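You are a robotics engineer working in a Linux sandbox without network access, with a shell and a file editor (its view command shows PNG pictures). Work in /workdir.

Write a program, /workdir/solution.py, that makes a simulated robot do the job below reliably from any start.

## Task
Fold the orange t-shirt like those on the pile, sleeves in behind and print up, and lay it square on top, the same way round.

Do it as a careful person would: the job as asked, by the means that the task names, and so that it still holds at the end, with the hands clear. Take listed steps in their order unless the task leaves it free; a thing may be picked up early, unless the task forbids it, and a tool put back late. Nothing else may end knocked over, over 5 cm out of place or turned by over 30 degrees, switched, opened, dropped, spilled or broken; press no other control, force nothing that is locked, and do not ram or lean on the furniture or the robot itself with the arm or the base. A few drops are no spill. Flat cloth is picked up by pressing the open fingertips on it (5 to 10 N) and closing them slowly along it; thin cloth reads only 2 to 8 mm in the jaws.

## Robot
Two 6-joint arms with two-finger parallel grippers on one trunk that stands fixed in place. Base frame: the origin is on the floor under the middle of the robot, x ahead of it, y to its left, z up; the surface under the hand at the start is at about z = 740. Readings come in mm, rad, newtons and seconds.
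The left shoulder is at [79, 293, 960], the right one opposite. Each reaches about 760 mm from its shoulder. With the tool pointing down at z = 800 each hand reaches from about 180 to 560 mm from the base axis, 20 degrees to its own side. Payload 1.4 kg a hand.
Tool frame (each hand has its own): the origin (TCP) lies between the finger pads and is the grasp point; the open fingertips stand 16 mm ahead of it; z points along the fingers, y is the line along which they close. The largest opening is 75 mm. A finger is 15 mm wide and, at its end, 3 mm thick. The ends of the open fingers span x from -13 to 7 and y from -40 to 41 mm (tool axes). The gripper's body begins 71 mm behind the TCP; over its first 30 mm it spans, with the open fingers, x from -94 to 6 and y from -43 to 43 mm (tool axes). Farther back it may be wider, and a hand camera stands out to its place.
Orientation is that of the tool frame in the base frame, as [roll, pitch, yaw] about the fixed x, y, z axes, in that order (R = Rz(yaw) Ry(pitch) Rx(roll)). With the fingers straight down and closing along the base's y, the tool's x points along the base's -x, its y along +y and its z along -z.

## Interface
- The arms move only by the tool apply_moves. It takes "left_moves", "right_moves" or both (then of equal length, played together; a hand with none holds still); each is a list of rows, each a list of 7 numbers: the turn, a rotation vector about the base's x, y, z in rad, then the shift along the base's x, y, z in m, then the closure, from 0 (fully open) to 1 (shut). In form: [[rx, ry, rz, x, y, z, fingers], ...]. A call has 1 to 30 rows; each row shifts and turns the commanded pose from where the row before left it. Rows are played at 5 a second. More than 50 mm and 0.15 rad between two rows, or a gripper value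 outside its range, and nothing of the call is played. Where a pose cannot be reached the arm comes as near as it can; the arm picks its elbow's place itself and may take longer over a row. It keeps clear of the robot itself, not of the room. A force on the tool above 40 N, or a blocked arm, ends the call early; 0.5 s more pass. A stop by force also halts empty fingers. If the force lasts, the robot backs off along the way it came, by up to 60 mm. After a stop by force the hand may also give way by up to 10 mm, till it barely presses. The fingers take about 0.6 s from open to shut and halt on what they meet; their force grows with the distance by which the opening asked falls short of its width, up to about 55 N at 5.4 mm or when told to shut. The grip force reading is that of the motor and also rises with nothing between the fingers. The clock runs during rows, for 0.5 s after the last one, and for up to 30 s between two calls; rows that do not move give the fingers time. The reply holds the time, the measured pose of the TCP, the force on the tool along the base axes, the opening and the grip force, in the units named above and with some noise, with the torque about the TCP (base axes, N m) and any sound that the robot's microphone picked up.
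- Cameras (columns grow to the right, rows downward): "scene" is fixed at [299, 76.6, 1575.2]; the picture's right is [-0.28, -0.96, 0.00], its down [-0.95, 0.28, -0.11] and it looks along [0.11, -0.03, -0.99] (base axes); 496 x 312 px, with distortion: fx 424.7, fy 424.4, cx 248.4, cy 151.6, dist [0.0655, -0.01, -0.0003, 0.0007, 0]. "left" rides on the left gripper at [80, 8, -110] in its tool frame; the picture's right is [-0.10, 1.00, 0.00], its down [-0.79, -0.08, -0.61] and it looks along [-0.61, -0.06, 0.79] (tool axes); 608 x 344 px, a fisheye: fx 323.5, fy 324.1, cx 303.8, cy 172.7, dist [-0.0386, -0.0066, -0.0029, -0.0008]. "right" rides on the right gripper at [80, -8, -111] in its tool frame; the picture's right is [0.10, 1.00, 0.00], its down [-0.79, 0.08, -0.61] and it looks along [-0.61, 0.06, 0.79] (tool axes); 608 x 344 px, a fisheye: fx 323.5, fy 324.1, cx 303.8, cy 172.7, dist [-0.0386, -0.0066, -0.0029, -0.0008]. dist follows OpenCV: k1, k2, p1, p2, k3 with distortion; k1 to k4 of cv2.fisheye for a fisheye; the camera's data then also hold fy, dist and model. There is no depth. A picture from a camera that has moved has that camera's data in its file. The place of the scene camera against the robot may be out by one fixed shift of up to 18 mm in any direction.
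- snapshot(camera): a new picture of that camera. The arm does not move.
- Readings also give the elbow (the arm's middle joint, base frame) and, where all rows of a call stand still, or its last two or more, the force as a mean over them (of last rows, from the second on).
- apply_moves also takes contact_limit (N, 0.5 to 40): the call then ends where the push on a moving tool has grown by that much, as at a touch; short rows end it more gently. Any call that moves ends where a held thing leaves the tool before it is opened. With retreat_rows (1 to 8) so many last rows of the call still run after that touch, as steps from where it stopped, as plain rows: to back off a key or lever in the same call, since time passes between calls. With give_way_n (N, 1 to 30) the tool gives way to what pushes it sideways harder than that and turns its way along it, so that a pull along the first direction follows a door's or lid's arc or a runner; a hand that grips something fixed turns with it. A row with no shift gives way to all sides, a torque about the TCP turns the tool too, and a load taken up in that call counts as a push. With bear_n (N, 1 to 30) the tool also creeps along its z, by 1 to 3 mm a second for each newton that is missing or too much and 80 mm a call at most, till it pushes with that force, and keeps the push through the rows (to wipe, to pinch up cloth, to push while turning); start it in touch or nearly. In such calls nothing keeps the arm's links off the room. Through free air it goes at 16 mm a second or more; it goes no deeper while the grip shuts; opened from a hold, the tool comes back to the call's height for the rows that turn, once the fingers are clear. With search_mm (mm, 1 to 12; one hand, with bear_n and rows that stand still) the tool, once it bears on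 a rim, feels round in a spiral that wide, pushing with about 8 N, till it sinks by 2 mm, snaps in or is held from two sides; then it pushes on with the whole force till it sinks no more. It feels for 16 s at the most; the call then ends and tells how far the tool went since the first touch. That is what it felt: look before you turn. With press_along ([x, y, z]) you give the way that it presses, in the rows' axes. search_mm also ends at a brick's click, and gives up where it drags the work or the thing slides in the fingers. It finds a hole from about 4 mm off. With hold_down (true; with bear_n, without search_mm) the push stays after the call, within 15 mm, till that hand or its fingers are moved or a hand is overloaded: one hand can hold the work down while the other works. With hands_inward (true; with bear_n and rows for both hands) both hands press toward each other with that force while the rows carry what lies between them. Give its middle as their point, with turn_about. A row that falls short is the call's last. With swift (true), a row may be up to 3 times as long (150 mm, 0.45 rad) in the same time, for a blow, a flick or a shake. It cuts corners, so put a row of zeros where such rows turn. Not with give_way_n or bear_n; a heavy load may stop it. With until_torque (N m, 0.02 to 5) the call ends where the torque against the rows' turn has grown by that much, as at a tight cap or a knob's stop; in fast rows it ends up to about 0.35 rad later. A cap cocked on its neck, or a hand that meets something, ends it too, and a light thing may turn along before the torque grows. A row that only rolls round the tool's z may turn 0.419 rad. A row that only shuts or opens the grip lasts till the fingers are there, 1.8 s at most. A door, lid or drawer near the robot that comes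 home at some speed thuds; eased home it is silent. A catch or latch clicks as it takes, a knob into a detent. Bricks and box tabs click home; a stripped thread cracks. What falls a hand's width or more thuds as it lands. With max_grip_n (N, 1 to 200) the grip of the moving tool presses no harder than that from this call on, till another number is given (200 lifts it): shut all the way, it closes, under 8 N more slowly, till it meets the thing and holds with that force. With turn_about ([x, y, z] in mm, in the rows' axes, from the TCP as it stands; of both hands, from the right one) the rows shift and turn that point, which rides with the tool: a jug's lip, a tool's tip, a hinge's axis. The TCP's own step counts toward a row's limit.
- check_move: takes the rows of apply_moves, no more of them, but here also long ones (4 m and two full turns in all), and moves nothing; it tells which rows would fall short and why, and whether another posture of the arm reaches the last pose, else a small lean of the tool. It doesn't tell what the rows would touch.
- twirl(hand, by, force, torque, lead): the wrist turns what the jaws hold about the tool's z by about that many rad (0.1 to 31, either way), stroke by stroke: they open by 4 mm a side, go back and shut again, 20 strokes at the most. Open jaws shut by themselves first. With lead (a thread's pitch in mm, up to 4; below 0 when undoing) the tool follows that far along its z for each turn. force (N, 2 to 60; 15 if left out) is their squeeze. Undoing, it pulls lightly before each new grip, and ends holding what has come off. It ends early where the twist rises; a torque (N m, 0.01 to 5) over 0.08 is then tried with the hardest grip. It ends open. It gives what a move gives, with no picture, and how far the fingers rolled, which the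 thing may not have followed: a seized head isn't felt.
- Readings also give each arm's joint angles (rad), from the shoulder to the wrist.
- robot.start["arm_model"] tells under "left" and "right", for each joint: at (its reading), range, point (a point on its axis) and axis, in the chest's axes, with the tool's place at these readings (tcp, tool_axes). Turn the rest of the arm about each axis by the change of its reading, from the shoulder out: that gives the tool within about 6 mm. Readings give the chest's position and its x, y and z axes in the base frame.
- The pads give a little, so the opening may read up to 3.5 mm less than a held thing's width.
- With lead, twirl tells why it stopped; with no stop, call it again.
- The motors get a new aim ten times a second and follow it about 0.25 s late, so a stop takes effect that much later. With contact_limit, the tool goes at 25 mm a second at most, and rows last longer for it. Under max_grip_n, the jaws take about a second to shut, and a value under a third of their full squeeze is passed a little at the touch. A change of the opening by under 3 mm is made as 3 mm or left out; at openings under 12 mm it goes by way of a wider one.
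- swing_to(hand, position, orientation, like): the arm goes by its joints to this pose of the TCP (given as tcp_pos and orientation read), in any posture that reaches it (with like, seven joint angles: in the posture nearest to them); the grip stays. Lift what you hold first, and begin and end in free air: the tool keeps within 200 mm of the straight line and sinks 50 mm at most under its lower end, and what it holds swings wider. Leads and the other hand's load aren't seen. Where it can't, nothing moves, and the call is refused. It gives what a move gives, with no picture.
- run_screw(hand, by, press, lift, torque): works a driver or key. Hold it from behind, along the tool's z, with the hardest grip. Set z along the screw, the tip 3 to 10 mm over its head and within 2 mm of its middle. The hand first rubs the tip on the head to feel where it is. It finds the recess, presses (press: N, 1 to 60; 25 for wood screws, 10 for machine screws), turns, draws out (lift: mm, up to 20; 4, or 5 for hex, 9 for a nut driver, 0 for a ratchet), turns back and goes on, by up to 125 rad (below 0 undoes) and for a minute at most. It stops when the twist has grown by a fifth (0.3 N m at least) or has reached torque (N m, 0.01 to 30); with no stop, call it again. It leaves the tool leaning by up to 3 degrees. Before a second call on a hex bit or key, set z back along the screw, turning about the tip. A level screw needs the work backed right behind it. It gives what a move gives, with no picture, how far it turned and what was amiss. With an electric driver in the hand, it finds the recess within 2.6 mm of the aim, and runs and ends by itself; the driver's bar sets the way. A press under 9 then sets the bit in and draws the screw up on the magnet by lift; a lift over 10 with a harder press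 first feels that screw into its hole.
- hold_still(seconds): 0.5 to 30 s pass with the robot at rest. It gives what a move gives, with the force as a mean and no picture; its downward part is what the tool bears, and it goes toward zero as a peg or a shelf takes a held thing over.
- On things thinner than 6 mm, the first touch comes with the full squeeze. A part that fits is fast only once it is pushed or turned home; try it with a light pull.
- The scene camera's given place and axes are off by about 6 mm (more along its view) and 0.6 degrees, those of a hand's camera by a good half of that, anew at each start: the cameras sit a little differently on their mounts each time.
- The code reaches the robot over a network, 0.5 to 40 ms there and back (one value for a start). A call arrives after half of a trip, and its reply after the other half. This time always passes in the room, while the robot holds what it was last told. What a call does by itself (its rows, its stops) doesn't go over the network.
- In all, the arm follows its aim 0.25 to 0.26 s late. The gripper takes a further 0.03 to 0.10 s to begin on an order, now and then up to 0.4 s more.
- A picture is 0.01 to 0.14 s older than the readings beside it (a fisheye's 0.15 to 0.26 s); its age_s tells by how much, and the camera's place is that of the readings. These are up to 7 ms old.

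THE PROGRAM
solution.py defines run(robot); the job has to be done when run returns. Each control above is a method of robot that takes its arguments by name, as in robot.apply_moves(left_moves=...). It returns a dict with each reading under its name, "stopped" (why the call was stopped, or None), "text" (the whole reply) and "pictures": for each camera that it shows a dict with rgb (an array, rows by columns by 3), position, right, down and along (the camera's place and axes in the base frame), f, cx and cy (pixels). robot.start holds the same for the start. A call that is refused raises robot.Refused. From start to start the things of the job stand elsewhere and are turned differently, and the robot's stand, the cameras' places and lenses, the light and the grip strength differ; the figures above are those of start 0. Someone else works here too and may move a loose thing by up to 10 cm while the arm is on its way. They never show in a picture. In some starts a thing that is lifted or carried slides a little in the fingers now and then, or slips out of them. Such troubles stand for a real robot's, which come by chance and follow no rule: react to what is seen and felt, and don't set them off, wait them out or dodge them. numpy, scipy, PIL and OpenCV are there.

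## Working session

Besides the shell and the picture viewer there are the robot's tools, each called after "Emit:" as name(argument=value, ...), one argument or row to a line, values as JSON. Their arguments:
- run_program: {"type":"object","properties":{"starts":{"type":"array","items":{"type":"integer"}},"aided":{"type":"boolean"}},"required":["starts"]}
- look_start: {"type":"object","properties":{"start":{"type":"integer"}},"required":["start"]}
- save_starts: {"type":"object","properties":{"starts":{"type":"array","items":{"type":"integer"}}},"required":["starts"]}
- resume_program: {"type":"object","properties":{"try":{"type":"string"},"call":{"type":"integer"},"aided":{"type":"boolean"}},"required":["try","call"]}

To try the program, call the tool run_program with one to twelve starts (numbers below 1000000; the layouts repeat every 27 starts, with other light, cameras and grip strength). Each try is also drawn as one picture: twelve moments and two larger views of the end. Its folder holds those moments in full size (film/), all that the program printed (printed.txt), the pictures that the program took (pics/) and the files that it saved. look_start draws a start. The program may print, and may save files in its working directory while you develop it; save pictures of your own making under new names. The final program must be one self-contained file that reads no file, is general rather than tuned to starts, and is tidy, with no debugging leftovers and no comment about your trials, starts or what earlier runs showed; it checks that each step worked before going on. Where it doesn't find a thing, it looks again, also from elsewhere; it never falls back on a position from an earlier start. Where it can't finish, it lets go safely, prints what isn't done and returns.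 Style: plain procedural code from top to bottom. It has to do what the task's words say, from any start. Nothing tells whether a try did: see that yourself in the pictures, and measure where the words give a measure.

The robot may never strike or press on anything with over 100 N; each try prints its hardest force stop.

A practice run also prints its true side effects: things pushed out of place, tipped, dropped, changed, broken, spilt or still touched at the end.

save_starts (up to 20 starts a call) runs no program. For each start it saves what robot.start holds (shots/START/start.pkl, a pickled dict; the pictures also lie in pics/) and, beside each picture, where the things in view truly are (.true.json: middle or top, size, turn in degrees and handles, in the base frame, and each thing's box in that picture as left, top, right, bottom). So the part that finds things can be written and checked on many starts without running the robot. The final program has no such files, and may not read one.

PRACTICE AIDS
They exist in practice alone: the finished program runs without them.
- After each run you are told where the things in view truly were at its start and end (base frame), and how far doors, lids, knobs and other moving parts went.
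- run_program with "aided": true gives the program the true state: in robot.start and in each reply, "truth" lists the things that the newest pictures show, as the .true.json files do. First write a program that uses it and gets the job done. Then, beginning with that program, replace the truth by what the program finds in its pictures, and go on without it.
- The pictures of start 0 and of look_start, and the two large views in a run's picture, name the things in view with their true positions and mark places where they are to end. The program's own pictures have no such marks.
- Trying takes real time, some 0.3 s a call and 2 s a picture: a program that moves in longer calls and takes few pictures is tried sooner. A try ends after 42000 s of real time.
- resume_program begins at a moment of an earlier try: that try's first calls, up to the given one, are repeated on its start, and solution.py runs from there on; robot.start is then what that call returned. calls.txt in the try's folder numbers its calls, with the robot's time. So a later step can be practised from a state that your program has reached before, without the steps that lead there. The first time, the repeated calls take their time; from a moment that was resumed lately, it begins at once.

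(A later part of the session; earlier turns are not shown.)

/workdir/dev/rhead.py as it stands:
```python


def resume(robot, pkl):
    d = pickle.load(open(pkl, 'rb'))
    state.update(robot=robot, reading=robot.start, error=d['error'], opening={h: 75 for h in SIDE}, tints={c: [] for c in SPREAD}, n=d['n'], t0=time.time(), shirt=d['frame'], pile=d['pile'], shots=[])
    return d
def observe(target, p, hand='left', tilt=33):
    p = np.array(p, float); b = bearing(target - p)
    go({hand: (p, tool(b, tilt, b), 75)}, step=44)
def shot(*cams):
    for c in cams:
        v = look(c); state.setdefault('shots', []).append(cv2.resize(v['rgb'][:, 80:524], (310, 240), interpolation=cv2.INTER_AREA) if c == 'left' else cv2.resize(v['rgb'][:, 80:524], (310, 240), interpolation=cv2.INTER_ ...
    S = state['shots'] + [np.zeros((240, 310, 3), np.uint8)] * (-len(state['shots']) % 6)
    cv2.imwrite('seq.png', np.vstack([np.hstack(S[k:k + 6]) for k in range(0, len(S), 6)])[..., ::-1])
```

View /workdir/tmp/m.png

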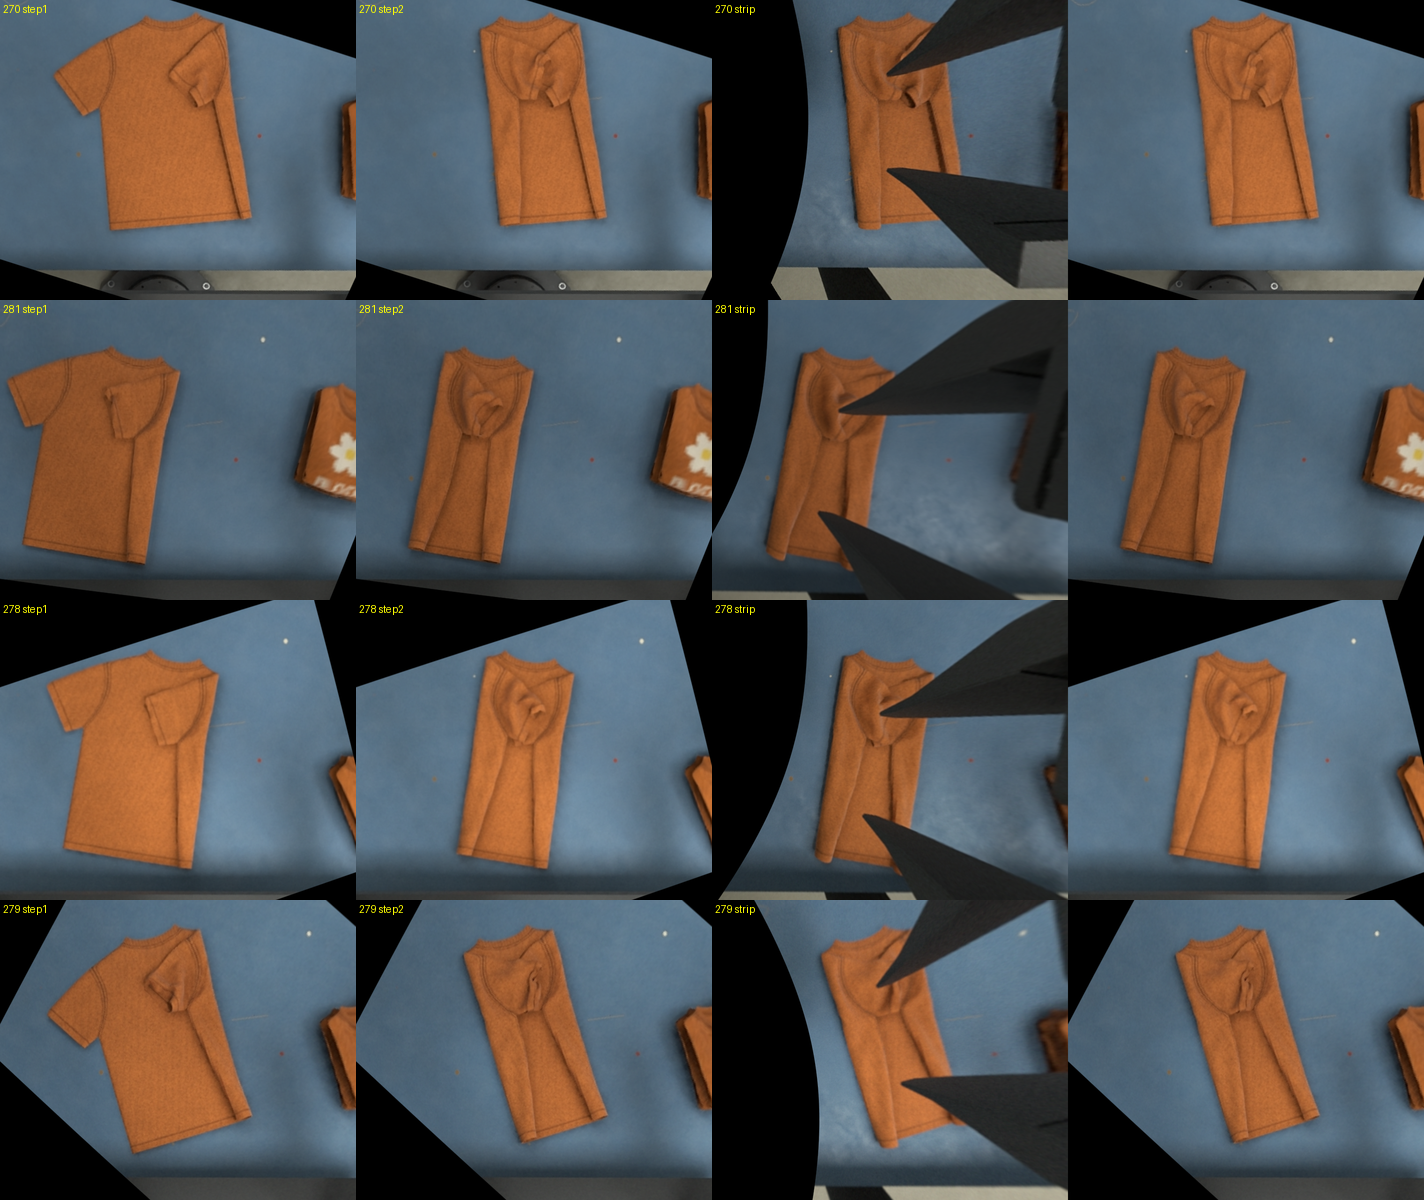

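```bash
cd /workdir/dev; wc -l core.py grasp.py main.py devtail.py devhead.py rhead.py; cat core.py
```

```text
  487 core.py
  225 grasp.py
  319 main.py
   18 devtail.py
   28 devhead.py
   14 rhead.py
 1091 total
import cv2
import numpy as np
from scipy import ndimage
from scipy.interpolate import BPoly
from scipy.optimize import least_squares
from scipy.spatial.transform import Rotation

SIDE = {'left': 1, 'right': -1}
HAND = {1: 'left', -1: 'right'}
UP = np.array([0., 0., 1.])
TIP = np.array([-3., 0., 16.])      # middle of the fingertips in the tool frame
TABLE = 740.
PILE_TOP = TABLE + 42
LENGTH, WIDTH = 229., 189.          # of a folded shirt
FLOWER = 83.                        # from a folded shirt's fold edge to the middle of its flower
SIDE_FOLD = 99.                     # from the shirt's middle to the line about which a side is turned in
HEM_FOLD = 374.                     # how far along the shirt its hem is carried
TOLERANCE = 25.
TABLE_TINT = np.array([-.24, 0, .16])   # logarithm of the table's red, green and blue over its green

# Heights of the foot and of the top of the cloth's edge.
FLAT, STRIP, PACKET, PILE = TABLE + np.array([(3, 3), (5, 12), (7, 23), (8, 32)])

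# Outlines of an open and of a folded shirt, as (along toward the collar, across from the middle).
HALF_SHIRT = np.array([(0, 167), (257, 167), (247, 205), (341, 257), (397, 167), (439, 72), (453, 55), (439, 22)], float)
HALF_FOLDED = np.array([(3, 45), (14, 82), (50, 88), (207, 91), (224, 48), (214, 14)], float)
SHIRT, FOLDED = (np.vstack([half * [1, -1], half[::-1]]) for half in (HALF_SHIRT, HALF_FOLDED))

# Expected size of the errors: camera shift and turn, then for an arm its six joint offsets and its shift.
SPREAD = {'scene': np.array([12, 12, 15, .6, .6, .6]),
          'left': np.array([2, 2, 2, .5, .4, .4, .6, .5, .8, 3, 2, 3, 20, 6, 6])}
SPREAD['right'] = SPREAD['left']

state = {}


class Trouble(Exception):
    """A step cannot be finished."""


# ---------------------------------------------------------------- geometry

def turn(axis, degrees):
    return cv2.Rodrigues(np.radians(degrees) * np.asarray(axis, float))[0]


def heading(degrees):
    return np.array([np.cos(np.radians(degrees)), np.sin(np.radians(degrees)), 0.])


def bearing(vector):
    return np.degrees(np.arctan2(vector[1], vector[0]))


def lean(axes, tilt, toward):
    """Tilt a tool so that its fingers point toward the given bearing."""
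    return turn(heading(toward - 90), tilt) @ axes


def tool(yaw=0., tilt=0., toward=0.):
    """Tool axes with the fingers down and the camera on the side opposite to yaw."""
    return lean(turn(UP, yaw) @ np.diag([-1., 1., -1.]), tilt, toward)


def place(frame, along, across, z=TABLE):
    """The point with these coordinates in a frame (x, y, yaw) on the table."""
    return np.array([frame[0], frame[1], z]) + along * heading(frame[2]) + across * heading(frame[2] + 90)


def within(frame, points):
    """The (along, across) coordinates of points in a frame."""
    return (np.asarray(points)[..., :2] - frame[:2]) @ turn(UP, frame[2])[:2, :2]


def box(length, width):
    return np.array([(0, -.5), (1, -.5), (1, .5), (0, .5)]) * [length, width]


def wrapped(degrees):
    return (degrees + 180) % 360 - 180


# ---------------------------------------------------------------- the arms

def arm_base(hand):
    return np.array([60., 300. * SIDE[hand], 960.])


def joints(hand, tip, axes):
    """A point on each joint's axis, and the axes, for a tool pose as the motors read it."""
    wrist = tip - axes @ (TIP + [44, 0, 166.3])
    base = arm_base(hand)
    out = heading(bearing(wrist - base))
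    across = np.cross(UP, out)
    link = axes[:, 2] - across * (axes[:, 2] @ across)
    link /= np.linalg.norm(link)
    shoulder, forearm_end = base + 20 * out, wrist - 74 * link
    span = np.linalg.norm(forearm_end - shoulder)
    line = (forearm_end - shoulder) / span
    part = (264 ** 2 - 252.2 ** 2 + span ** 2) / (2 * span)
    elbow = shoulder + part * line + np.sqrt(max(264 ** 2 - part ** 2, 0)) * np.cross(line, across)
    return (np.array([base, shoulder, elbow, forearm_end, wrist, wrist]),
            np.array([UP, across, across, across, np.cross(link, across), axes[:, 2]]))


def arm_error(posture, error):
    """The turn and shift that take what the motors read to where it truly is."""
    rotation, shift = np.eye(3), error[12:15]
    for point, axis, offset in zip(*posture, error[6:12]):
        step = turn(axis, offset)
        rotation, shift = rotation @ step, shift + rotation @ (point - step @ point)
    return rotation, shift


def read_pose(hand):
    axes = Rotation.from_euler('xyz', state['reading'][hand + '_orientation']).as_matrix()
    return np.array(state['reading'][hand + '_tcp_pos']) + axes @ TIP, axes


def pose(hand):
    """Where the fingertips truly are."""
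    tip, axes = read_pose(hand)
    rotation, shift = arm_error(joints(hand, tip, axes), state['error'][hand])
    return rotation @ tip + shift, rotation @ axes


def as_read(hand, tip, axes):
    """What the motors must read for the fingertips to be truly at this pose."""
    read = tip, axes
    for _ in range(2):
        rotation, shift = arm_error(joints(hand, *read), state['error'][hand])
        read = rotation.T @ (tip - shift), rotation.T @ axes
    return read


def in_reach(hand, tip, axes):
    points, directions = joints(hand, *as_read(hand, tip, axes))
    forearm, link = np.diff(points[2:5], axis=0)
    wrist_bend = np.degrees(np.arctan2(np.cross(link, forearm) @ directions[1], forearm @ link))
    return np.linalg.norm(points[3] - points[1]) < 494 and -98 < wrist_bend < 70


def wrist_roll(hand, tip, axes):
    return bearing(-joints(hand, *as_read(hand, tip, axes))[1][4] @ axes)


def within_roll(hand, tip, axes, limit=111):
    """The tool's axes, rolled back as far as the range of the wrist's last joint demands."""
    for _ in range(3):
        roll = wrist_roll(hand, tip, axes)
        axes = axes @ turn(UP, roll - np.clip(roll, -limit, limit))
    return axes


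def turn_between(hand, start, end):
    """The rotation vector from one pose to another, the way round that the wrist's last joint can follow."""
    spin = Rotation.from_matrix(end[1] @ start[1].T).as_rotvec()
    if abs(wrist_roll(hand, (start[0] + end[0]) / 2, cv2.Rodrigues(spin / 2)[0] @ start[1])) > 135:
        return spin * (1 - 2 * np.pi / np.linalg.norm(spin))
    return spin


def reaching(hand, tip, axes, toward=None):
    """The pose with the tool leaned just far enough to be in reach: first toward a bearing, then along the arm."""
    outward = bearing(tip - arm_base(hand))
    for tilt in range(80):
        first = 0 if toward is None else min(tilt, 32)
        leaned = within_roll(hand, tip, lean(lean(axes, first, toward or 0), tilt - first, outward))
        if in_reach(hand, tip, leaned):
            return tip, leaned
    return tip, lean(axes, 60, outward)


def free_yaw(hand, tip, yaw, limit=103):
    """The nearest yaw that the wrist's last joint allows at a place."""
    arm = bearing(tip - arm_base(hand))
    return arm + np.clip(yaw - arm, -limit, limit)


def move(ways, step=40., rows=1, **options):
    """Take each hand through its list of (tip, axes, opening); None keeps a value."""
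    at = {hand: (*pose(hand), state['opening'][hand]) for hand in ways}
    paths = {hand: [(*read_pose(hand), None)] for hand in ways}
    for goals in zip(*ways.values()):
        ends = {hand: tuple(old if new is None else new for old, new in zip(at[hand], goal))
                for hand, goal in zip(ways, goals)}
        turns = {hand: turn_between(hand, at[hand], ends[hand]) for hand in ways}
        count = int(np.ceil(max([rows] + [np.linalg.norm(ends[hand][0] - at[hand][0]) / step for hand in ways]
                                + [np.linalg.norm(t) / .125 for t in turns.values()])))
        for hand, (tip, axes, opening) in at.items():
            for k in np.arange(1, count + 1) / count:
                read = as_read(hand, tip + k * (ends[hand][0] - tip), cv2.Rodrigues(k * turns[hand])[0] @ axes)
                paths[hand].append((*read, opening + k * (ends[hand][2] - opening)))
        at = ends
    moves = {hand: [np.r_[Rotation.from_matrix(b[1] @ a[1].T).as_rotvec(),
                          (b[0] - b[1] @ TIP - a[0] + a[1] @ TIP) / 1000, np.clip(1 - b[2] / 75, 0, 1)].tolist()
                    for a, b in zip(path, path[1:])] for hand, path in paths.items()}
    for first in range(0, max(map(len, moves.values())), 30):
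        part = {hand: rows_of[first:first + 30] for hand, rows_of in moves.items()}
        state['reading'] = state['robot'].apply_moves(**{hand + '_moves': r for hand, r in part.items()}, **options)
        trace(at, part)  #DEV
        for hand, rows_of in part.items():
            state['opening'][hand] = 75 * (1 - rows_of[-1][6])
        if state['reading']['stopped'] and 'bear_n' not in options:
            raise Trouble(f"a move was stopped ({state['reading']['stopped']})")


def go(goals, **options):
    move({hand: [goal] for hand, goal in goals.items()}, **options)


def rest():
    state['reading'] = state['robot'].hold_still(seconds=.5)
    state['n'] += 1  #DEV


def park(hands=tuple(SIDE)):
    """Lift the hands and take them to their own sides, out of the scene camera's view."""
    ways = {}
    for hand in hands:
        tip, axes = pose(hand)
        above = np.array([max(tip[0], 280), tip[1], max(tip[2], 870)])
        ways[hand] = [(*reaching(hand, above, axes), None),
                      (np.array([280., 440. * SIDE[hand], 930.]), tool(20 * SIDE[hand]), 75)]
    move(ways, step=44)


def let_go():
    """Open the fingers where they are and take the hands away."""
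    for _ in range(3):
        try:
            go({hand: (None, None, max(state['opening'][hand], 30)) for hand in SIDE}, rows=3)
            return park()
        except Trouble as trouble:
            print('While letting go:', trouble)


# ---------------------------------------------------------------- seeing

def balanced(camera, rgb):
    """The picture without its camera's colour cast, judged by the table, which is the bluest thing in view."""
    pixels = cv2.blur(rgb, (5, 5))[::4, ::4].reshape(-1, 3) + 4.
    brightness = pixels.sum(1)
    tints = np.log(pixels / pixels[:, 1:2])[brightness >= min(150, np.median(brightness))]
    blueness = tints[:, 2] - tints[:, 0]
    state['tints'][camera].append(np.median(tints[blueness >= np.percentile(blueness, 85)], 0))
    return np.clip(rgb * np.exp(TABLE_TINT - np.median(state['tints'][camera], 0)), 0, 255).astype(np.uint8)


def colours(rgb):
    """The smoothed picture and its masks of orange cloth and of blue table."""
    image = cv2.GaussianBlur(rgb.astype(np.float32), (0, 0), .7) + 4
    red, green, blue = image.transpose(2, 0, 1)
    return image, (red > 1.3 * green) & (red > 1.6 * blue) & (red > 45), (blue > 1.2 * red) & (blue > 30)


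def cloth_edges(rgb):
    """Pixels where cloth meets table, to a fraction of a pixel, and the directions out of the cloth."""
    image, cloth, table = colours(rgb)
    cloth = cv2.morphologyEx(cloth.astype(np.uint8), cv2.MORPH_OPEN, np.ones((3, 3), np.uint8))
    contours = cv2.findContours(cloth, cv2.RETR_EXTERNAL, cv2.CHAIN_APPROX_NONE)[0]
    pixels = np.vstack([c[::3, 0] for c in contours if len(c) > 40] + [np.zeros((0, 2), int)])
    slope = np.gradient(cv2.GaussianBlur(cloth.astype(np.float32), (0, 0), 2))
    outward = -np.stack(slope[::-1], -1)[pixels[:, 1], pixels[:, 0]]
    outward /= np.linalg.norm(outward, axis=1, keepdims=True) + 1e-9
    steps = np.arange(-4, 5.1, .5)
    probes = (pixels[:, None] + steps[:, None] * outward[:, None]).transpose(2, 0, 1)[::-1]
    on_cloth, on_table, redness = (ndimage.map_coordinates(layer.astype(np.float32), probes, order=1)
                                   for layer in (cloth, table, image[..., 0] - image[..., 2]))
    clean = (on_cloth[:, :3].min(1) > .5) & (on_table[:, -3:].min(1) > .5)
    inside, outside = redness[:, :3].mean(1, keepdims=True), redness[:, -3:].mean(1, keepdims=True)
    depth = np.clip((redness - outside) / np.maximum(inside - outside, 1), 0, 1).sum(1, keepdims=True)
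    return (pixels + (steps[0] - .25 + depth / 2) * outward)[clean], outward[clean]


def rays(picture, pixels):
    """The directions of pixels in the camera's own axes."""
    if not len(pixels):
        return np.zeros((0, 3))
    matrix = np.array([[picture['f'], 0, picture['cx']], [0, picture['fy'], picture['cy']], [0, 0, 1.]])
    undistort = cv2.fisheye.undistortPoints if picture['model'] == 'fisheye' else cv2.undistortPoints
    flat = undistort(np.asarray(pixels, float).reshape(-1, 1, 2), matrix, np.array(picture['dist'], float))
    return np.c_[flat[:, 0], np.ones(len(flat))]


def look(camera):
    """Take a picture and note its cloth edges and the arm's posture."""
    reply = state['robot'].snapshot(camera=camera)
    state['n'] += 1; state['truth'] = reply.get('truth')  #DEV
    view = dict(reply['pictures'][camera], camera=camera)
    view['rgb'] = balanced(camera, view['rgb'])
    view['axes'] = np.array([view['right'], view['down'], view['along']]).T
    pixels, outward = cloth_edges(view['rgb'])
    view['edge'], view['next'] = rays(view, pixels), rays(view, pixels + outward[:, ::-1] * [-1, 1])
    if camera in SIDE:
        view['posture'] = joints(camera, *read_pose(camera))
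    return view


def camera_pose(view, errors=None):
    error = (errors or state['error'])[view['camera']]
    position, axes = view['position'] + view['axes'] @ error[:3], view['axes'] @ turn(error[3:6], 1)
    if view['camera'] in SIDE:
        rotation, shift = arm_error(view['posture'], error)
        position, axes = rotation @ position + shift, rotation @ axes
    return position, axes


def on_level(camera, directions, z):
    """Where a camera's rays meet the level plane at height z."""
    position, axes = camera
    directions = directions @ axes.T
    return position[:2] + directions[:, :2] * (z - position[2]) / np.minimum(directions[:, 2:], -.05)


def edge_heights(view, levels):
    """The height of each edge point: an edge that faces the camera shows its foot, any other its top."""
    camera = camera_pose(view)
    points, beside = (on_level(camera, view[name], levels[0]) for name in ('edge', 'next'))
    tangent, sight = beside - points, points - camera[0][:2]
    return np.where(tangent[:, :1] * sight[:, 1:] > tangent[:, 1:] * sight[:, :1], levels[1], levels[0])


def edge_points(view, frame, levels):
    """A view's cloth edges and their outward normals in a frame, and how far each point can be trusted."""
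    camera, z = camera_pose(view), edge_heights(view, levels)
    points, beside = (within(frame, on_level(camera, view[name], z)) for name in ('edge', 'next'))
    normals = (beside - points)[:, ::-1] * [-1, 1] / (np.linalg.norm(beside - points, axis=1, keepdims=True) + 1e-9)
    distance = np.hypot(np.linalg.norm(points - within(frame, camera[0]), axis=1), camera[0][2] - z[:, 0])
    trust = np.full(len(points), .7) if view['camera'] == 'scene' else (distance < 520) * 250 / np.maximum(distance, 200)
    return points, normals, trust


def seen_edges(views, frame, levels):
    """The trusted edge points of several views in a frame, and their normals."""
    points, normals, trust = map(np.concatenate, zip(*(edge_points(view, frame, levels) for view in views)))
    return points[trust > 0], normals[trust > 0]


def edge_offset(views, point, outward, levels, window=30):
    """How far beyond a point, along the bearing outward, the cloth's edge is seen; None where there is none."""
    points, normals = seen_edges(views, np.r_[point[:2], outward], levels)
    near = (abs(points[:, 0]) < 35) & (abs(points[:, 1]) < window) & (normals[:, 0] > .75)
    if near.sum() < 4:
        return None
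    points, normals = points[near], normals[near]
    return np.median(points[:, 0] + points[:, 1] * np.median(normals[:, 1] / normals[:, 0]))


def top_view(view, corner, shape, cell, z):
    """The picture redrawn as seen from straight above: rows along x, columns along y, black where unseen."""
    position, axes = camera_pose(view)
    grid = np.stack([*(np.indices(shape) * cell + np.reshape(corner, (2, 1, 1))), np.full(shape, z)], -1)
    local = ((grid - position) @ axes).reshape(-1, 1, 3)
    ahead = local[..., 2] > .45 * np.linalg.norm(local, axis=2)
    matrix = np.array([[view['f'], 0, view['cx']], [0, view['fy'], view['cy']], [0, 0, 1.]])
    project = cv2.fisheye.projectPoints if view['model'] == 'fisheye' else cv2.projectPoints
    pixels = project(local, np.zeros(3), np.zeros(3), matrix, np.array(view['dist'], float))[0]
    pixels = np.where(ahead[..., None], pixels, -9).reshape(*shape, 2).astype(np.float32)
    return cv2.remap(view['rgb'], pixels, None, cv2.INTER_LINEAR)


def match_outline(views, outline, guess, levels, reach=140, spin=40):
    """The frame near a guess in which an outline covers most cloth and least table."""
    middle, cell = (outline.min(0) + outline.max(0)) / 2, 5.
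    radius = int(np.linalg.norm(outline - middle, axis=1).max() / cell) + 7
    size = radius + int(reach / cell)
    corner = place(guess, *middle)[:2] - size * cell
    votes = np.zeros((2 * size + 1,) * 2, np.float32)
    for view in views:
        _, cloth, table = colours(top_view(view, corner, votes.shape, cell, np.mean(levels)))
        votes += cloth.astype(np.float32) - table
    best_score, best = 0, None
    for yaw in guess[2] + np.arange(-spin, spin + 1, 4):
        polygon = np.round((outline - middle) @ turn(UP, -yaw)[:2, :2] / cell + radius).astype(np.int32)
        mask = cv2.fillPoly(np.zeros((2 * radius + 1,) * 2, np.uint8), [polygon[:, ::-1]], 1)
        rim = cv2.dilate(mask, np.ones((11, 11), np.uint8)) - mask
        scores = cv2.matchTemplate(np.sign(votes), mask.astype(np.float32) - rim, cv2.TM_CCORR)
        _, score, _, (column, row) = cv2.minMaxLoc(scores)
        if score > max(best_score, .3 * mask.sum()):
            best_score, best = score, np.r_[corner + (np.array([row, column]) + radius) * cell, yaw]
    if best is None:
        raise Trouble('the shirt was not found')
    return np.r_[place(best, *-middle)[:2], best[2]]


def nearest_sides(points, normals, outline):
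    """For each edge point the nearest side of an outline that faces its way: distance, a point on it, its normal."""
    sides = np.roll(outline, -1, 0) - outline
    facing = np.c_[sides[:, 1], -sides[:, 0]] / np.linalg.norm(sides, axis=1, keepdims=True)
    offsets = points[:, None] - outline
    share = np.clip((offsets * sides).sum(2) / (sides * sides).sum(1), 0, 1)
    gaps = np.linalg.norm(offsets - share[..., None] * sides, axis=2) + 1000 * (normals @ facing.T < .8)
    nearest = gaps.argmin(1)
    return gaps.min(1), outline[nearest], facing[nearest]


def fit_outline(views, outline, frame, levels, calibrate=(), gates=(25, 12, 8)):
    """Refine an outline's frame, and the errors of the named cameras, on the edges seen.

    Also gives the share of the edge points near the outline that lie on it."""
    cuts = np.cumsum([3] + [len(SPREAD[name]) for name in calibrate])
    for gate in np.repeat(gates, 2):
        pairs, all_gaps = [], []
        for view in views:
            points, normals, trust = edge_points(view, frame, levels)
            gaps, anchors, facing = nearest_sides(points, normals, outline)
            weight = trust * (gaps < gate) / np.hypot(1, 4 * gaps / gate)
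            pairs.append((view, edge_heights(view, levels), anchors, facing, weight))
            all_gaps.append(gaps[trust > 0])

        def misfit(x):
            errors = dict(state['error'], **dict(zip(calibrate, np.split(x, cuts)[1:])))
            terms = [5 * errors[name] / SPREAD[name] for name in calibrate] + [.02 * (x[:3] - frame)]
            for view, z, anchors, facing, weight in pairs:
                points = within(x[:3], on_level(camera_pose(view, errors), view['edge'], z))
                terms.append(weight * ((points - anchors) * facing).sum(1))
            return np.concatenate(terms)

        x = least_squares(misfit, np.concatenate([frame] + [state['error'][name] for name in calibrate]), max_nfev=4).x
        frame = x[:3]
        state['error'].update(zip(calibrate, np.split(x, cuts)[1:]))
    gaps = np.concatenate(all_gaps)
    return frame, (gaps < 6).sum() / max((gaps < 40).sum(), 40)


def measure(views, frame, length, width, levels):
    """The frame, length and width of the folded cloth near a frame."""
    frame = match_outline(views, box(length, width), frame, levels)
    for gates in ((50, 35), (25,)):
        frame = fit_outline(views, box(length, width), frame, levels, gates=gates)[0]
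        middles = (length, 0), (length / 2, width / 2), (0, 0), (length / 2, -width / 2)
        far, left, near, right = (edge_offset(views, place(frame, *middle), frame[2] + 90 * k, levels, 70) or 0
                                  for k, middle in enumerate(middles))
        frame = np.r_[place(frame, -near, (left - right) / 2)[:2], frame[2]]
        length, width = length + far + near, width + left + right
    log('MEASURE', frame, round(length), round(width))  #DEV
    return frame, length, width


def find_print(view, near, reach=150):
    """The frame of the folded shirt that lies print up near a point, from its flower and lettering; or None."""
    corner, cell = near[:2] - 400, 2.5
    image, cloth, table = colours(top_view(view, corner, (320, 320), cell, near[2]))
    if not cloth.any():
        return None
    light = ~cloth & ~table & (image[..., 1] > 1.25 * np.median(image[cloth][:, 1]))
    holes, count = ndimage.label(ndimage.binary_fill_holes(cloth) & ~cloth)
    flowers = [corner + cell * np.argwhere(holes == k).mean(0) for k in range(1, count + 1)
               if 2500 < light[holes == k].sum() * cell ** 2 < 9000]
    distances = [np.linalg.norm(flower - near[:2]) for flower in flowers]
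    if min(distances, default=np.inf) > reach:
        return None
    flower = flowers[np.argmin(distances)]
    letters = corner + cell * np.argwhere(light & ndimage.binary_dilation(cloth, iterations=3)) - flower
    letters = letters[abs(np.linalg.norm(letters, axis=1) - 82) < 24]
    yaw = bearing(-letters.mean(0)) if len(letters) > 30 else 0.
    return np.r_[flower - FLOWER * heading(yaw)[:2], yaw]


def look_at(hand, target, yaw, distance=400.):
    """Look down at a point with a hand's camera, from as near the given yaw as the arm allows."""
    toward = bearing(target - arm_base(hand))
    for swerve, tilt in ((swerve, tilt) for swerve in range(0, 130, 12) for tilt in range(0, 55, 3)):
        axes = lean(tool(free_yaw(hand, target, yaw + SIDE[hand] * swerve)), tilt, toward)
        tip = target + axes @ (np.array([-83, 0, 126.]) - distance * np.array([-.51, 0, .86]))
        if in_reach(hand, tip, axes) and tip[0] > 240:
            break
    go({hand: (tip, axes, 75)}, step=44)
    rest()
    return look(hand)


def look_over(frame, along):
    """Views of a place on the shirt, by the nearer hand's camera and, with the hand away, by the scene camera."""
    target = place(frame, along, 0)
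    hand = 'left' if target[1] > -40 else 'right'
    view = look_at(hand, target, frame[2] - 90 * SIDE[hand])
    park([hand])
    return [view, look('scene')]


def check_unmoved(before):
    """Make sure that the cloth lies where an earlier picture of the scene camera shows it."""
    (_, cloth, table), (_, cloth_now, table_now) = colours(before['rgb']), colours(look('scene')['rgb'])
    if min(ndimage.binary_erosion(change).sum() for change in (cloth & table_now, table & cloth_now)) > 40:
        raise Trouble('the cloth has been moved')
```

```bash
cd /workdir/dev; cat grasp.py
```

```text
# ---------------------------------------------------------------- handling cloth

def pressing(force):
    return dict(bear_n=force, press_along=[0, 0, -1])


def holds(hand):
    return state['opening'][hand] < 1 and state['reading'][hand + '_opening'] > .8


def sighted(hand, point, edges, levels):
    """A point moved onto the cloth's edges, given by their outward bearings, as the hand's camera now sees them."""
    view = look(hand)
    for edge in edges * 2:
        log('   offset', hand, edge_offset([view], point, edge, levels))  #DEV
        point = point + heading(edge) * (edge_offset([view], point, edge, levels) or 0)
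    return point


def scoop(grasps, levels, inset, scene, opening=45.):
    """Take cloth by an edge or a corner, given as hand: (point, the edges' outward bearings, tool axes).

    The inner finger pins the cloth while the outer one slides in from the bare table and stands the edge up.
    Gives the points on the edge as they were last seen, and where the fingertips closed."""
    points = {hand: point for hand, (point, _, _) in grasps.items()}
    hands, outward, tools = list(grasps), {}, {}
    for hand, (point, edges, axes) in grasps.items():
        outward[hand] = heading(bearing(axes[:, 1])) * np.sign(axes[:, 1] @ heading(np.mean(edges)))
        along_edge = np.cross(UP, outward[hand])
        along_edge *= np.sign(along_edge @ (point - arm_base(hand)))
        for tip in (point - outward[hand] * inset, point + outward[hand] * (opening / 2 - inset) + UP * 20):
            axes = reaching(hand, tip, axes, bearing(along_edge))[1]
        tools[hand] = axes

    def above(height):
        return {hand: (points[hand] + outward[hand] * (opening / 2 - inset) + UP * height, tools[hand], opening)
                for hand in hands}

    thickness = (levels[1] - levels[0]) / 2
    go({hand: (*reaching(hand, tip, axes), opening) for hand, (tip, axes, _) in above(85 + thickness).items()}, step=44)
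    for repeat in range(3):
        go(above(50 + thickness))
        go(above(34 + thickness))
        if not repeat:
            check_unmoved(scene)
        points.update({hand: sighted(hand, points[hand], grasps[hand][1], levels) for hand in hands})
        go(above(12))
        go({hand: (None, None, None) for hand in hands}, rows=5, **pressing(6))
        go({hand: (pose(hand)[0] - outward[hand] * (opening / 2 - 1), None, 0) for hand in hands}, rows=5, **pressing(6))
        for hand in hands: log('   held', hand, round((points[hand] - pose(hand)[0]) @ outward[hand]), state['reading'][hand + '_opening'])  #DEV
        hands = [hand for hand in hands if not holds(hand)]
        if not hands:
            tips = {hand: pose(hand)[0] for hand in grasps}
            go({hand: (tip + UP * 26, None, 0) for hand, tip in tips.items()})
            return points, tips
        go({hand: (pose(hand)[0] + UP * 40, None, 20) for hand in hands})
        inset += 4
    raise Trouble('the cloth could not be picked up')


def creep(shifts):
    """Push fingertips along the table, given as hand: shift, in steps too short for friction to jam them."""
    starts, ordered = {hand: pose(hand)[0] for hand in shifts}, dict.fromkeys(shifts, 0)
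    for _ in range(11):
        goals = {}
        for hand, shift in shifts.items():
            length = np.linalg.norm(shift)
            gone = (pose(hand)[0] - starts[hand]) @ shift / length
            lag = 0 if state['reading']['stopped'] else ordered[hand] - gone
            if lag > 11 or gone < length - 5:
                step = 4 - lag if lag > 11 else min(14, length - gone)
                ordered[hand] = gone + lag + step
                goals[hand] = pose(hand)[0] + step * shift / length, None, None
            log('   creep', hand, round(gone), round(lag), state['reading'][hand + '_ft_force'])  #DEV
        if not goals:
            return
        go(goals, step=5, rows=3, **pressing(2))


def lying(hand, tip, toward):
    """Tool axes with one finger under the other, pointing toward a bearing as low as the wrist allows."""
    for tilt in range(LEAN, 50, -1):
        axes = within_roll(hand, tip, tool(toward - 90 * SIDE[hand], tilt, toward))
        if in_reach(hand, tip, axes):
            break
    return axes


def clasp(grasps, away, depth, scene, opening=38.):
    """Take all layers of the packet at both near corners, given as hand: (corner, its edges' bearings, tool axes).

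    The tools lie low, and their lower fingers slide in along the table like spatulas.
    Gives the corners as they were last seen, and where the fingertips closed."""
    corners = {hand: corner for hand, (corner, _, _) in grasps.items()}
    lower = {hand: -opening / 2 * axes[:, 1] * np.sign(axes[2, 1]) for hand, (_, _, axes) in grasps.items()}
    closing = {hand: lower[hand] * [1, 1, 0] + CLOSE * heading(away) for hand in grasps}

    def above(height):
        return {hand: (corners[hand] - 18 * heading(away) - ASIDE * heading(edges[1]) + UP * height - lower[hand],
                       axes, opening) for hand, (_, edges, axes) in grasps.items()}

    for height in 100, 64, 48:
        go(above(height), step=44)
    check_unmoved(scene)
    corners.update({hand: sighted(hand, corner, edges, PACKET) for hand, (corner, edges, _) in grasps.items()})
    go(above(16), step=12)
    shifts = dict.fromkeys(SIDE, (18 + depth) * heading(away))
    for repeat in range(3):
        go({hand: (None, None, None) for hand in shifts}, rows=5, **pressing(TOUCH))
        shot(*SIDE)  #DEV
        creep(shifts)
        shot(*SIDE)  #DEV
        go({hand: (pose(hand)[0] + closing[hand], None, 0) for hand in shifts}, rows=5, **pressing(6))
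        if any(state['reading'][hand + '_opening'] > 14 for hand in shifts):
            go({hand: (None, None, 0) for hand in shifts}, rows=4)
        shot(*SIDE)  #DEV
        for hand in SIDE: log('   held', hand, within(np.r_[corners[hand][:2], away], pose(hand)[0]).round(), state['reading'][hand + '_opening'])  #DEV
        shifts = {hand: 14 * heading(away - 50 * side) for hand, side in SIDE.items()
                  if state['reading'][hand + '_opening'] < ALL_LAYERS}
        if not shifts or repeat == 2:
            break
        go({hand: (pose(hand)[0] - closing[hand] / 2 + UP * 12, None, opening) for hand in shifts}, rows=5)
    if not all(map(holds, SIDE)):
        raise Trouble('the cloth could not be picked up')
    return corners, {hand: pose(hand)[0] for hand in SIDE}


def arc(start, end, top, count=12):
    """Points from start to end that climb to the height top and come down gently, so that cloth lies out flat."""
    shares = np.linspace(0, 1, count + 1)[1:]
    span = np.linalg.norm((end - start)[:2])
    points = start + shares[:, None] * (end - start)
    points[:, 2] = np.minimum(top, np.minimum(start[2] + span * shares, end[2] + .6 * span * (1 - shares)))
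    return points


def carry(ways, toward=None, opening=0, rows=1):
    """Take each hand through its list of (tip, axes), leaned as its reach demands; shut fingers must keep their hold."""
    move({hand: [(*reaching(hand, tip, axes, toward), opening) for tip, axes in way] for hand, way in ways.items()},
         step=44, rows=rows)
    if not opening and not all(map(holds, ways)):
        raise Trouble('the cloth slipped out of the fingers')


def lay_down(ways, onward, sweep, toward=None):
    """Carry cloth to the end of its way and open the fingers as they slide on, which strokes the held edge flat."""
    for part in (slice(-2), slice(-2, None)):
        carry({hand: way[part] for hand, way in ways.items()}, toward)
    if len(ways) > 1: shot(*ways); log(truth()); log('TOP',truth('folded orange t-shirt'))  #DEV
    for steps in ([14 * onward, sweep * onward], [(sweep - 5) * onward + 75 * UP]):
        carry({hand: [(way[-1][0] + step, way[-1][1]) for step in steps] for hand, way in ways.items()}, toward, 28, 2)


def put_back(starts, onward):
    """After a slip, lay what the hands still hold back to where they took it, given as hand: (tip, axes)."""
    ways = {hand: [(point, axes) for point in arc(pose(hand)[0], tip, tip[2] + 90)]
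            for hand, (tip, axes) in starts.items() if holds(hand)}
    if ways:
        lay_down(ways, onward, 20)


def slide(hand, start, end, spin):
    """Press the open fingertips on something flat at one point and slide it to another, turning it on the way."""
    first, last = (point - arm_base(hand) for point in (start, end))
    farther = np.linalg.norm(last) - np.linalg.norm(first)
    roll = (bearing(last) - bearing(first) - spin) * np.clip(.5 + farther / 200, .1, .9)    # least where the arm is long
    yaw = bearing(first) + np.clip(roll, -103, 103)

    def bearing_down(point, share):
        facing = yaw + share * spin
        return reaching(hand, point, tool(facing), facing if heading(facing) @ (point - arm_base(hand)) > 0 else None)

    for height in 70, 6:
        go({hand: (*bearing_down(start + UP * height, 0), 75)}, step=44)
    go({hand: (None, None, None)}, rows=6, **pressing(4))
    shift, lag = (end - start) * [1, 1, 0], np.zeros(3)
    start = pose(hand)[0]
    for shares in np.array_split(np.linspace(0, 1, 10)[1:], [4, 8]):
        level = start * [1, 1, 0] + UP * pose(hand)[0][2]
        way = [(*bearing_down(level + share * shift, share), None) for share in shares]
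        move({hand: way}, step=15, **pressing(4))
        lag += (way[-1][0] - pose(hand)[0]) * [1, 1, 0]
    go({hand: (pose(hand)[0] - lag + UP * 12, None, None)}, rows=2)
    tip, axes = pose(hand)
    move({hand: [(*reaching(hand, tip + UP * 50, axes), None),
                 (*reaching(hand, tip + UP * 110 - 50 * heading(bearing(last)), axes), None)]})


def shove(hand, frames, side):
    """Push the pile by one of its sides through a list of frames, with both open fingertips low on its bottom shirt.

    Goes as far as the wrist can follow, and gives the frame reached."""
    travel = np.linalg.norm(np.diff(frames[:, :2], axis=0), axis=1).sum()
    bend = np.radians(frames[-1, 2] - frames[0, 2]) / max(travel, 150)
    along = LENGTH / 2 - 5 - side * np.clip(9000 * bend, -25, 25)
    ways = []
    for face, tilt, height in (180, 6, 8), (0, 40, 12):
        way = []
        for frame in frames:
            toward = frame[2] - 90 * side
            tip, axes = place(frame, along, side * (WIDTH / 2 + 7), TABLE + height), tool(toward + face, tilt, toward)
            if not np.allclose(within_roll(hand, tip, axes), axes):
                break
            way.append(reaching(hand, tip, axes))
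        ways.append(way)
    way = max(ways, key=len)
    if len(way) < 2:
        raise Trouble('the side of the pile is out of reach')
    first, last = (side * heading(frame[2] + 90) for frame in (frames[0], frames[len(way) - 1]))
    for height in 120, 30, 5:
        go({hand: (*reaching(hand, way[0][0] + 32 * first + UP * height, way[0][1]), 75)}, step=44)
    goal, level = way[0][0][2], pose(hand)[0][2]
    for part in [[0], *np.array_split(np.arange(1, len(way)), 1 + len(way) // 4), [-1]]:
        move({hand: [(np.r_[way[k][0][:2], level], way[k][1], 75) for k in part]}, step=15)
        tip = pose(hand)[0]
        if (tip - way[part[-1]][0]) @ first > 12:       # held back by the table: go higher
            level = goal = max(goal, tip[2] + 5)
        else:                                           # rise by half only, lest the fingers ride up the pile
            level = min(goal, (goal + tip[2]) / 2)
    shot('left', hand)  #DEV
    for height in 6, 120:
        go({hand: (*reaching(hand, way[-1][0] + 28 * last + UP * height, way[-1][1]), 75)})
    return frames[len(way) - 1]
```

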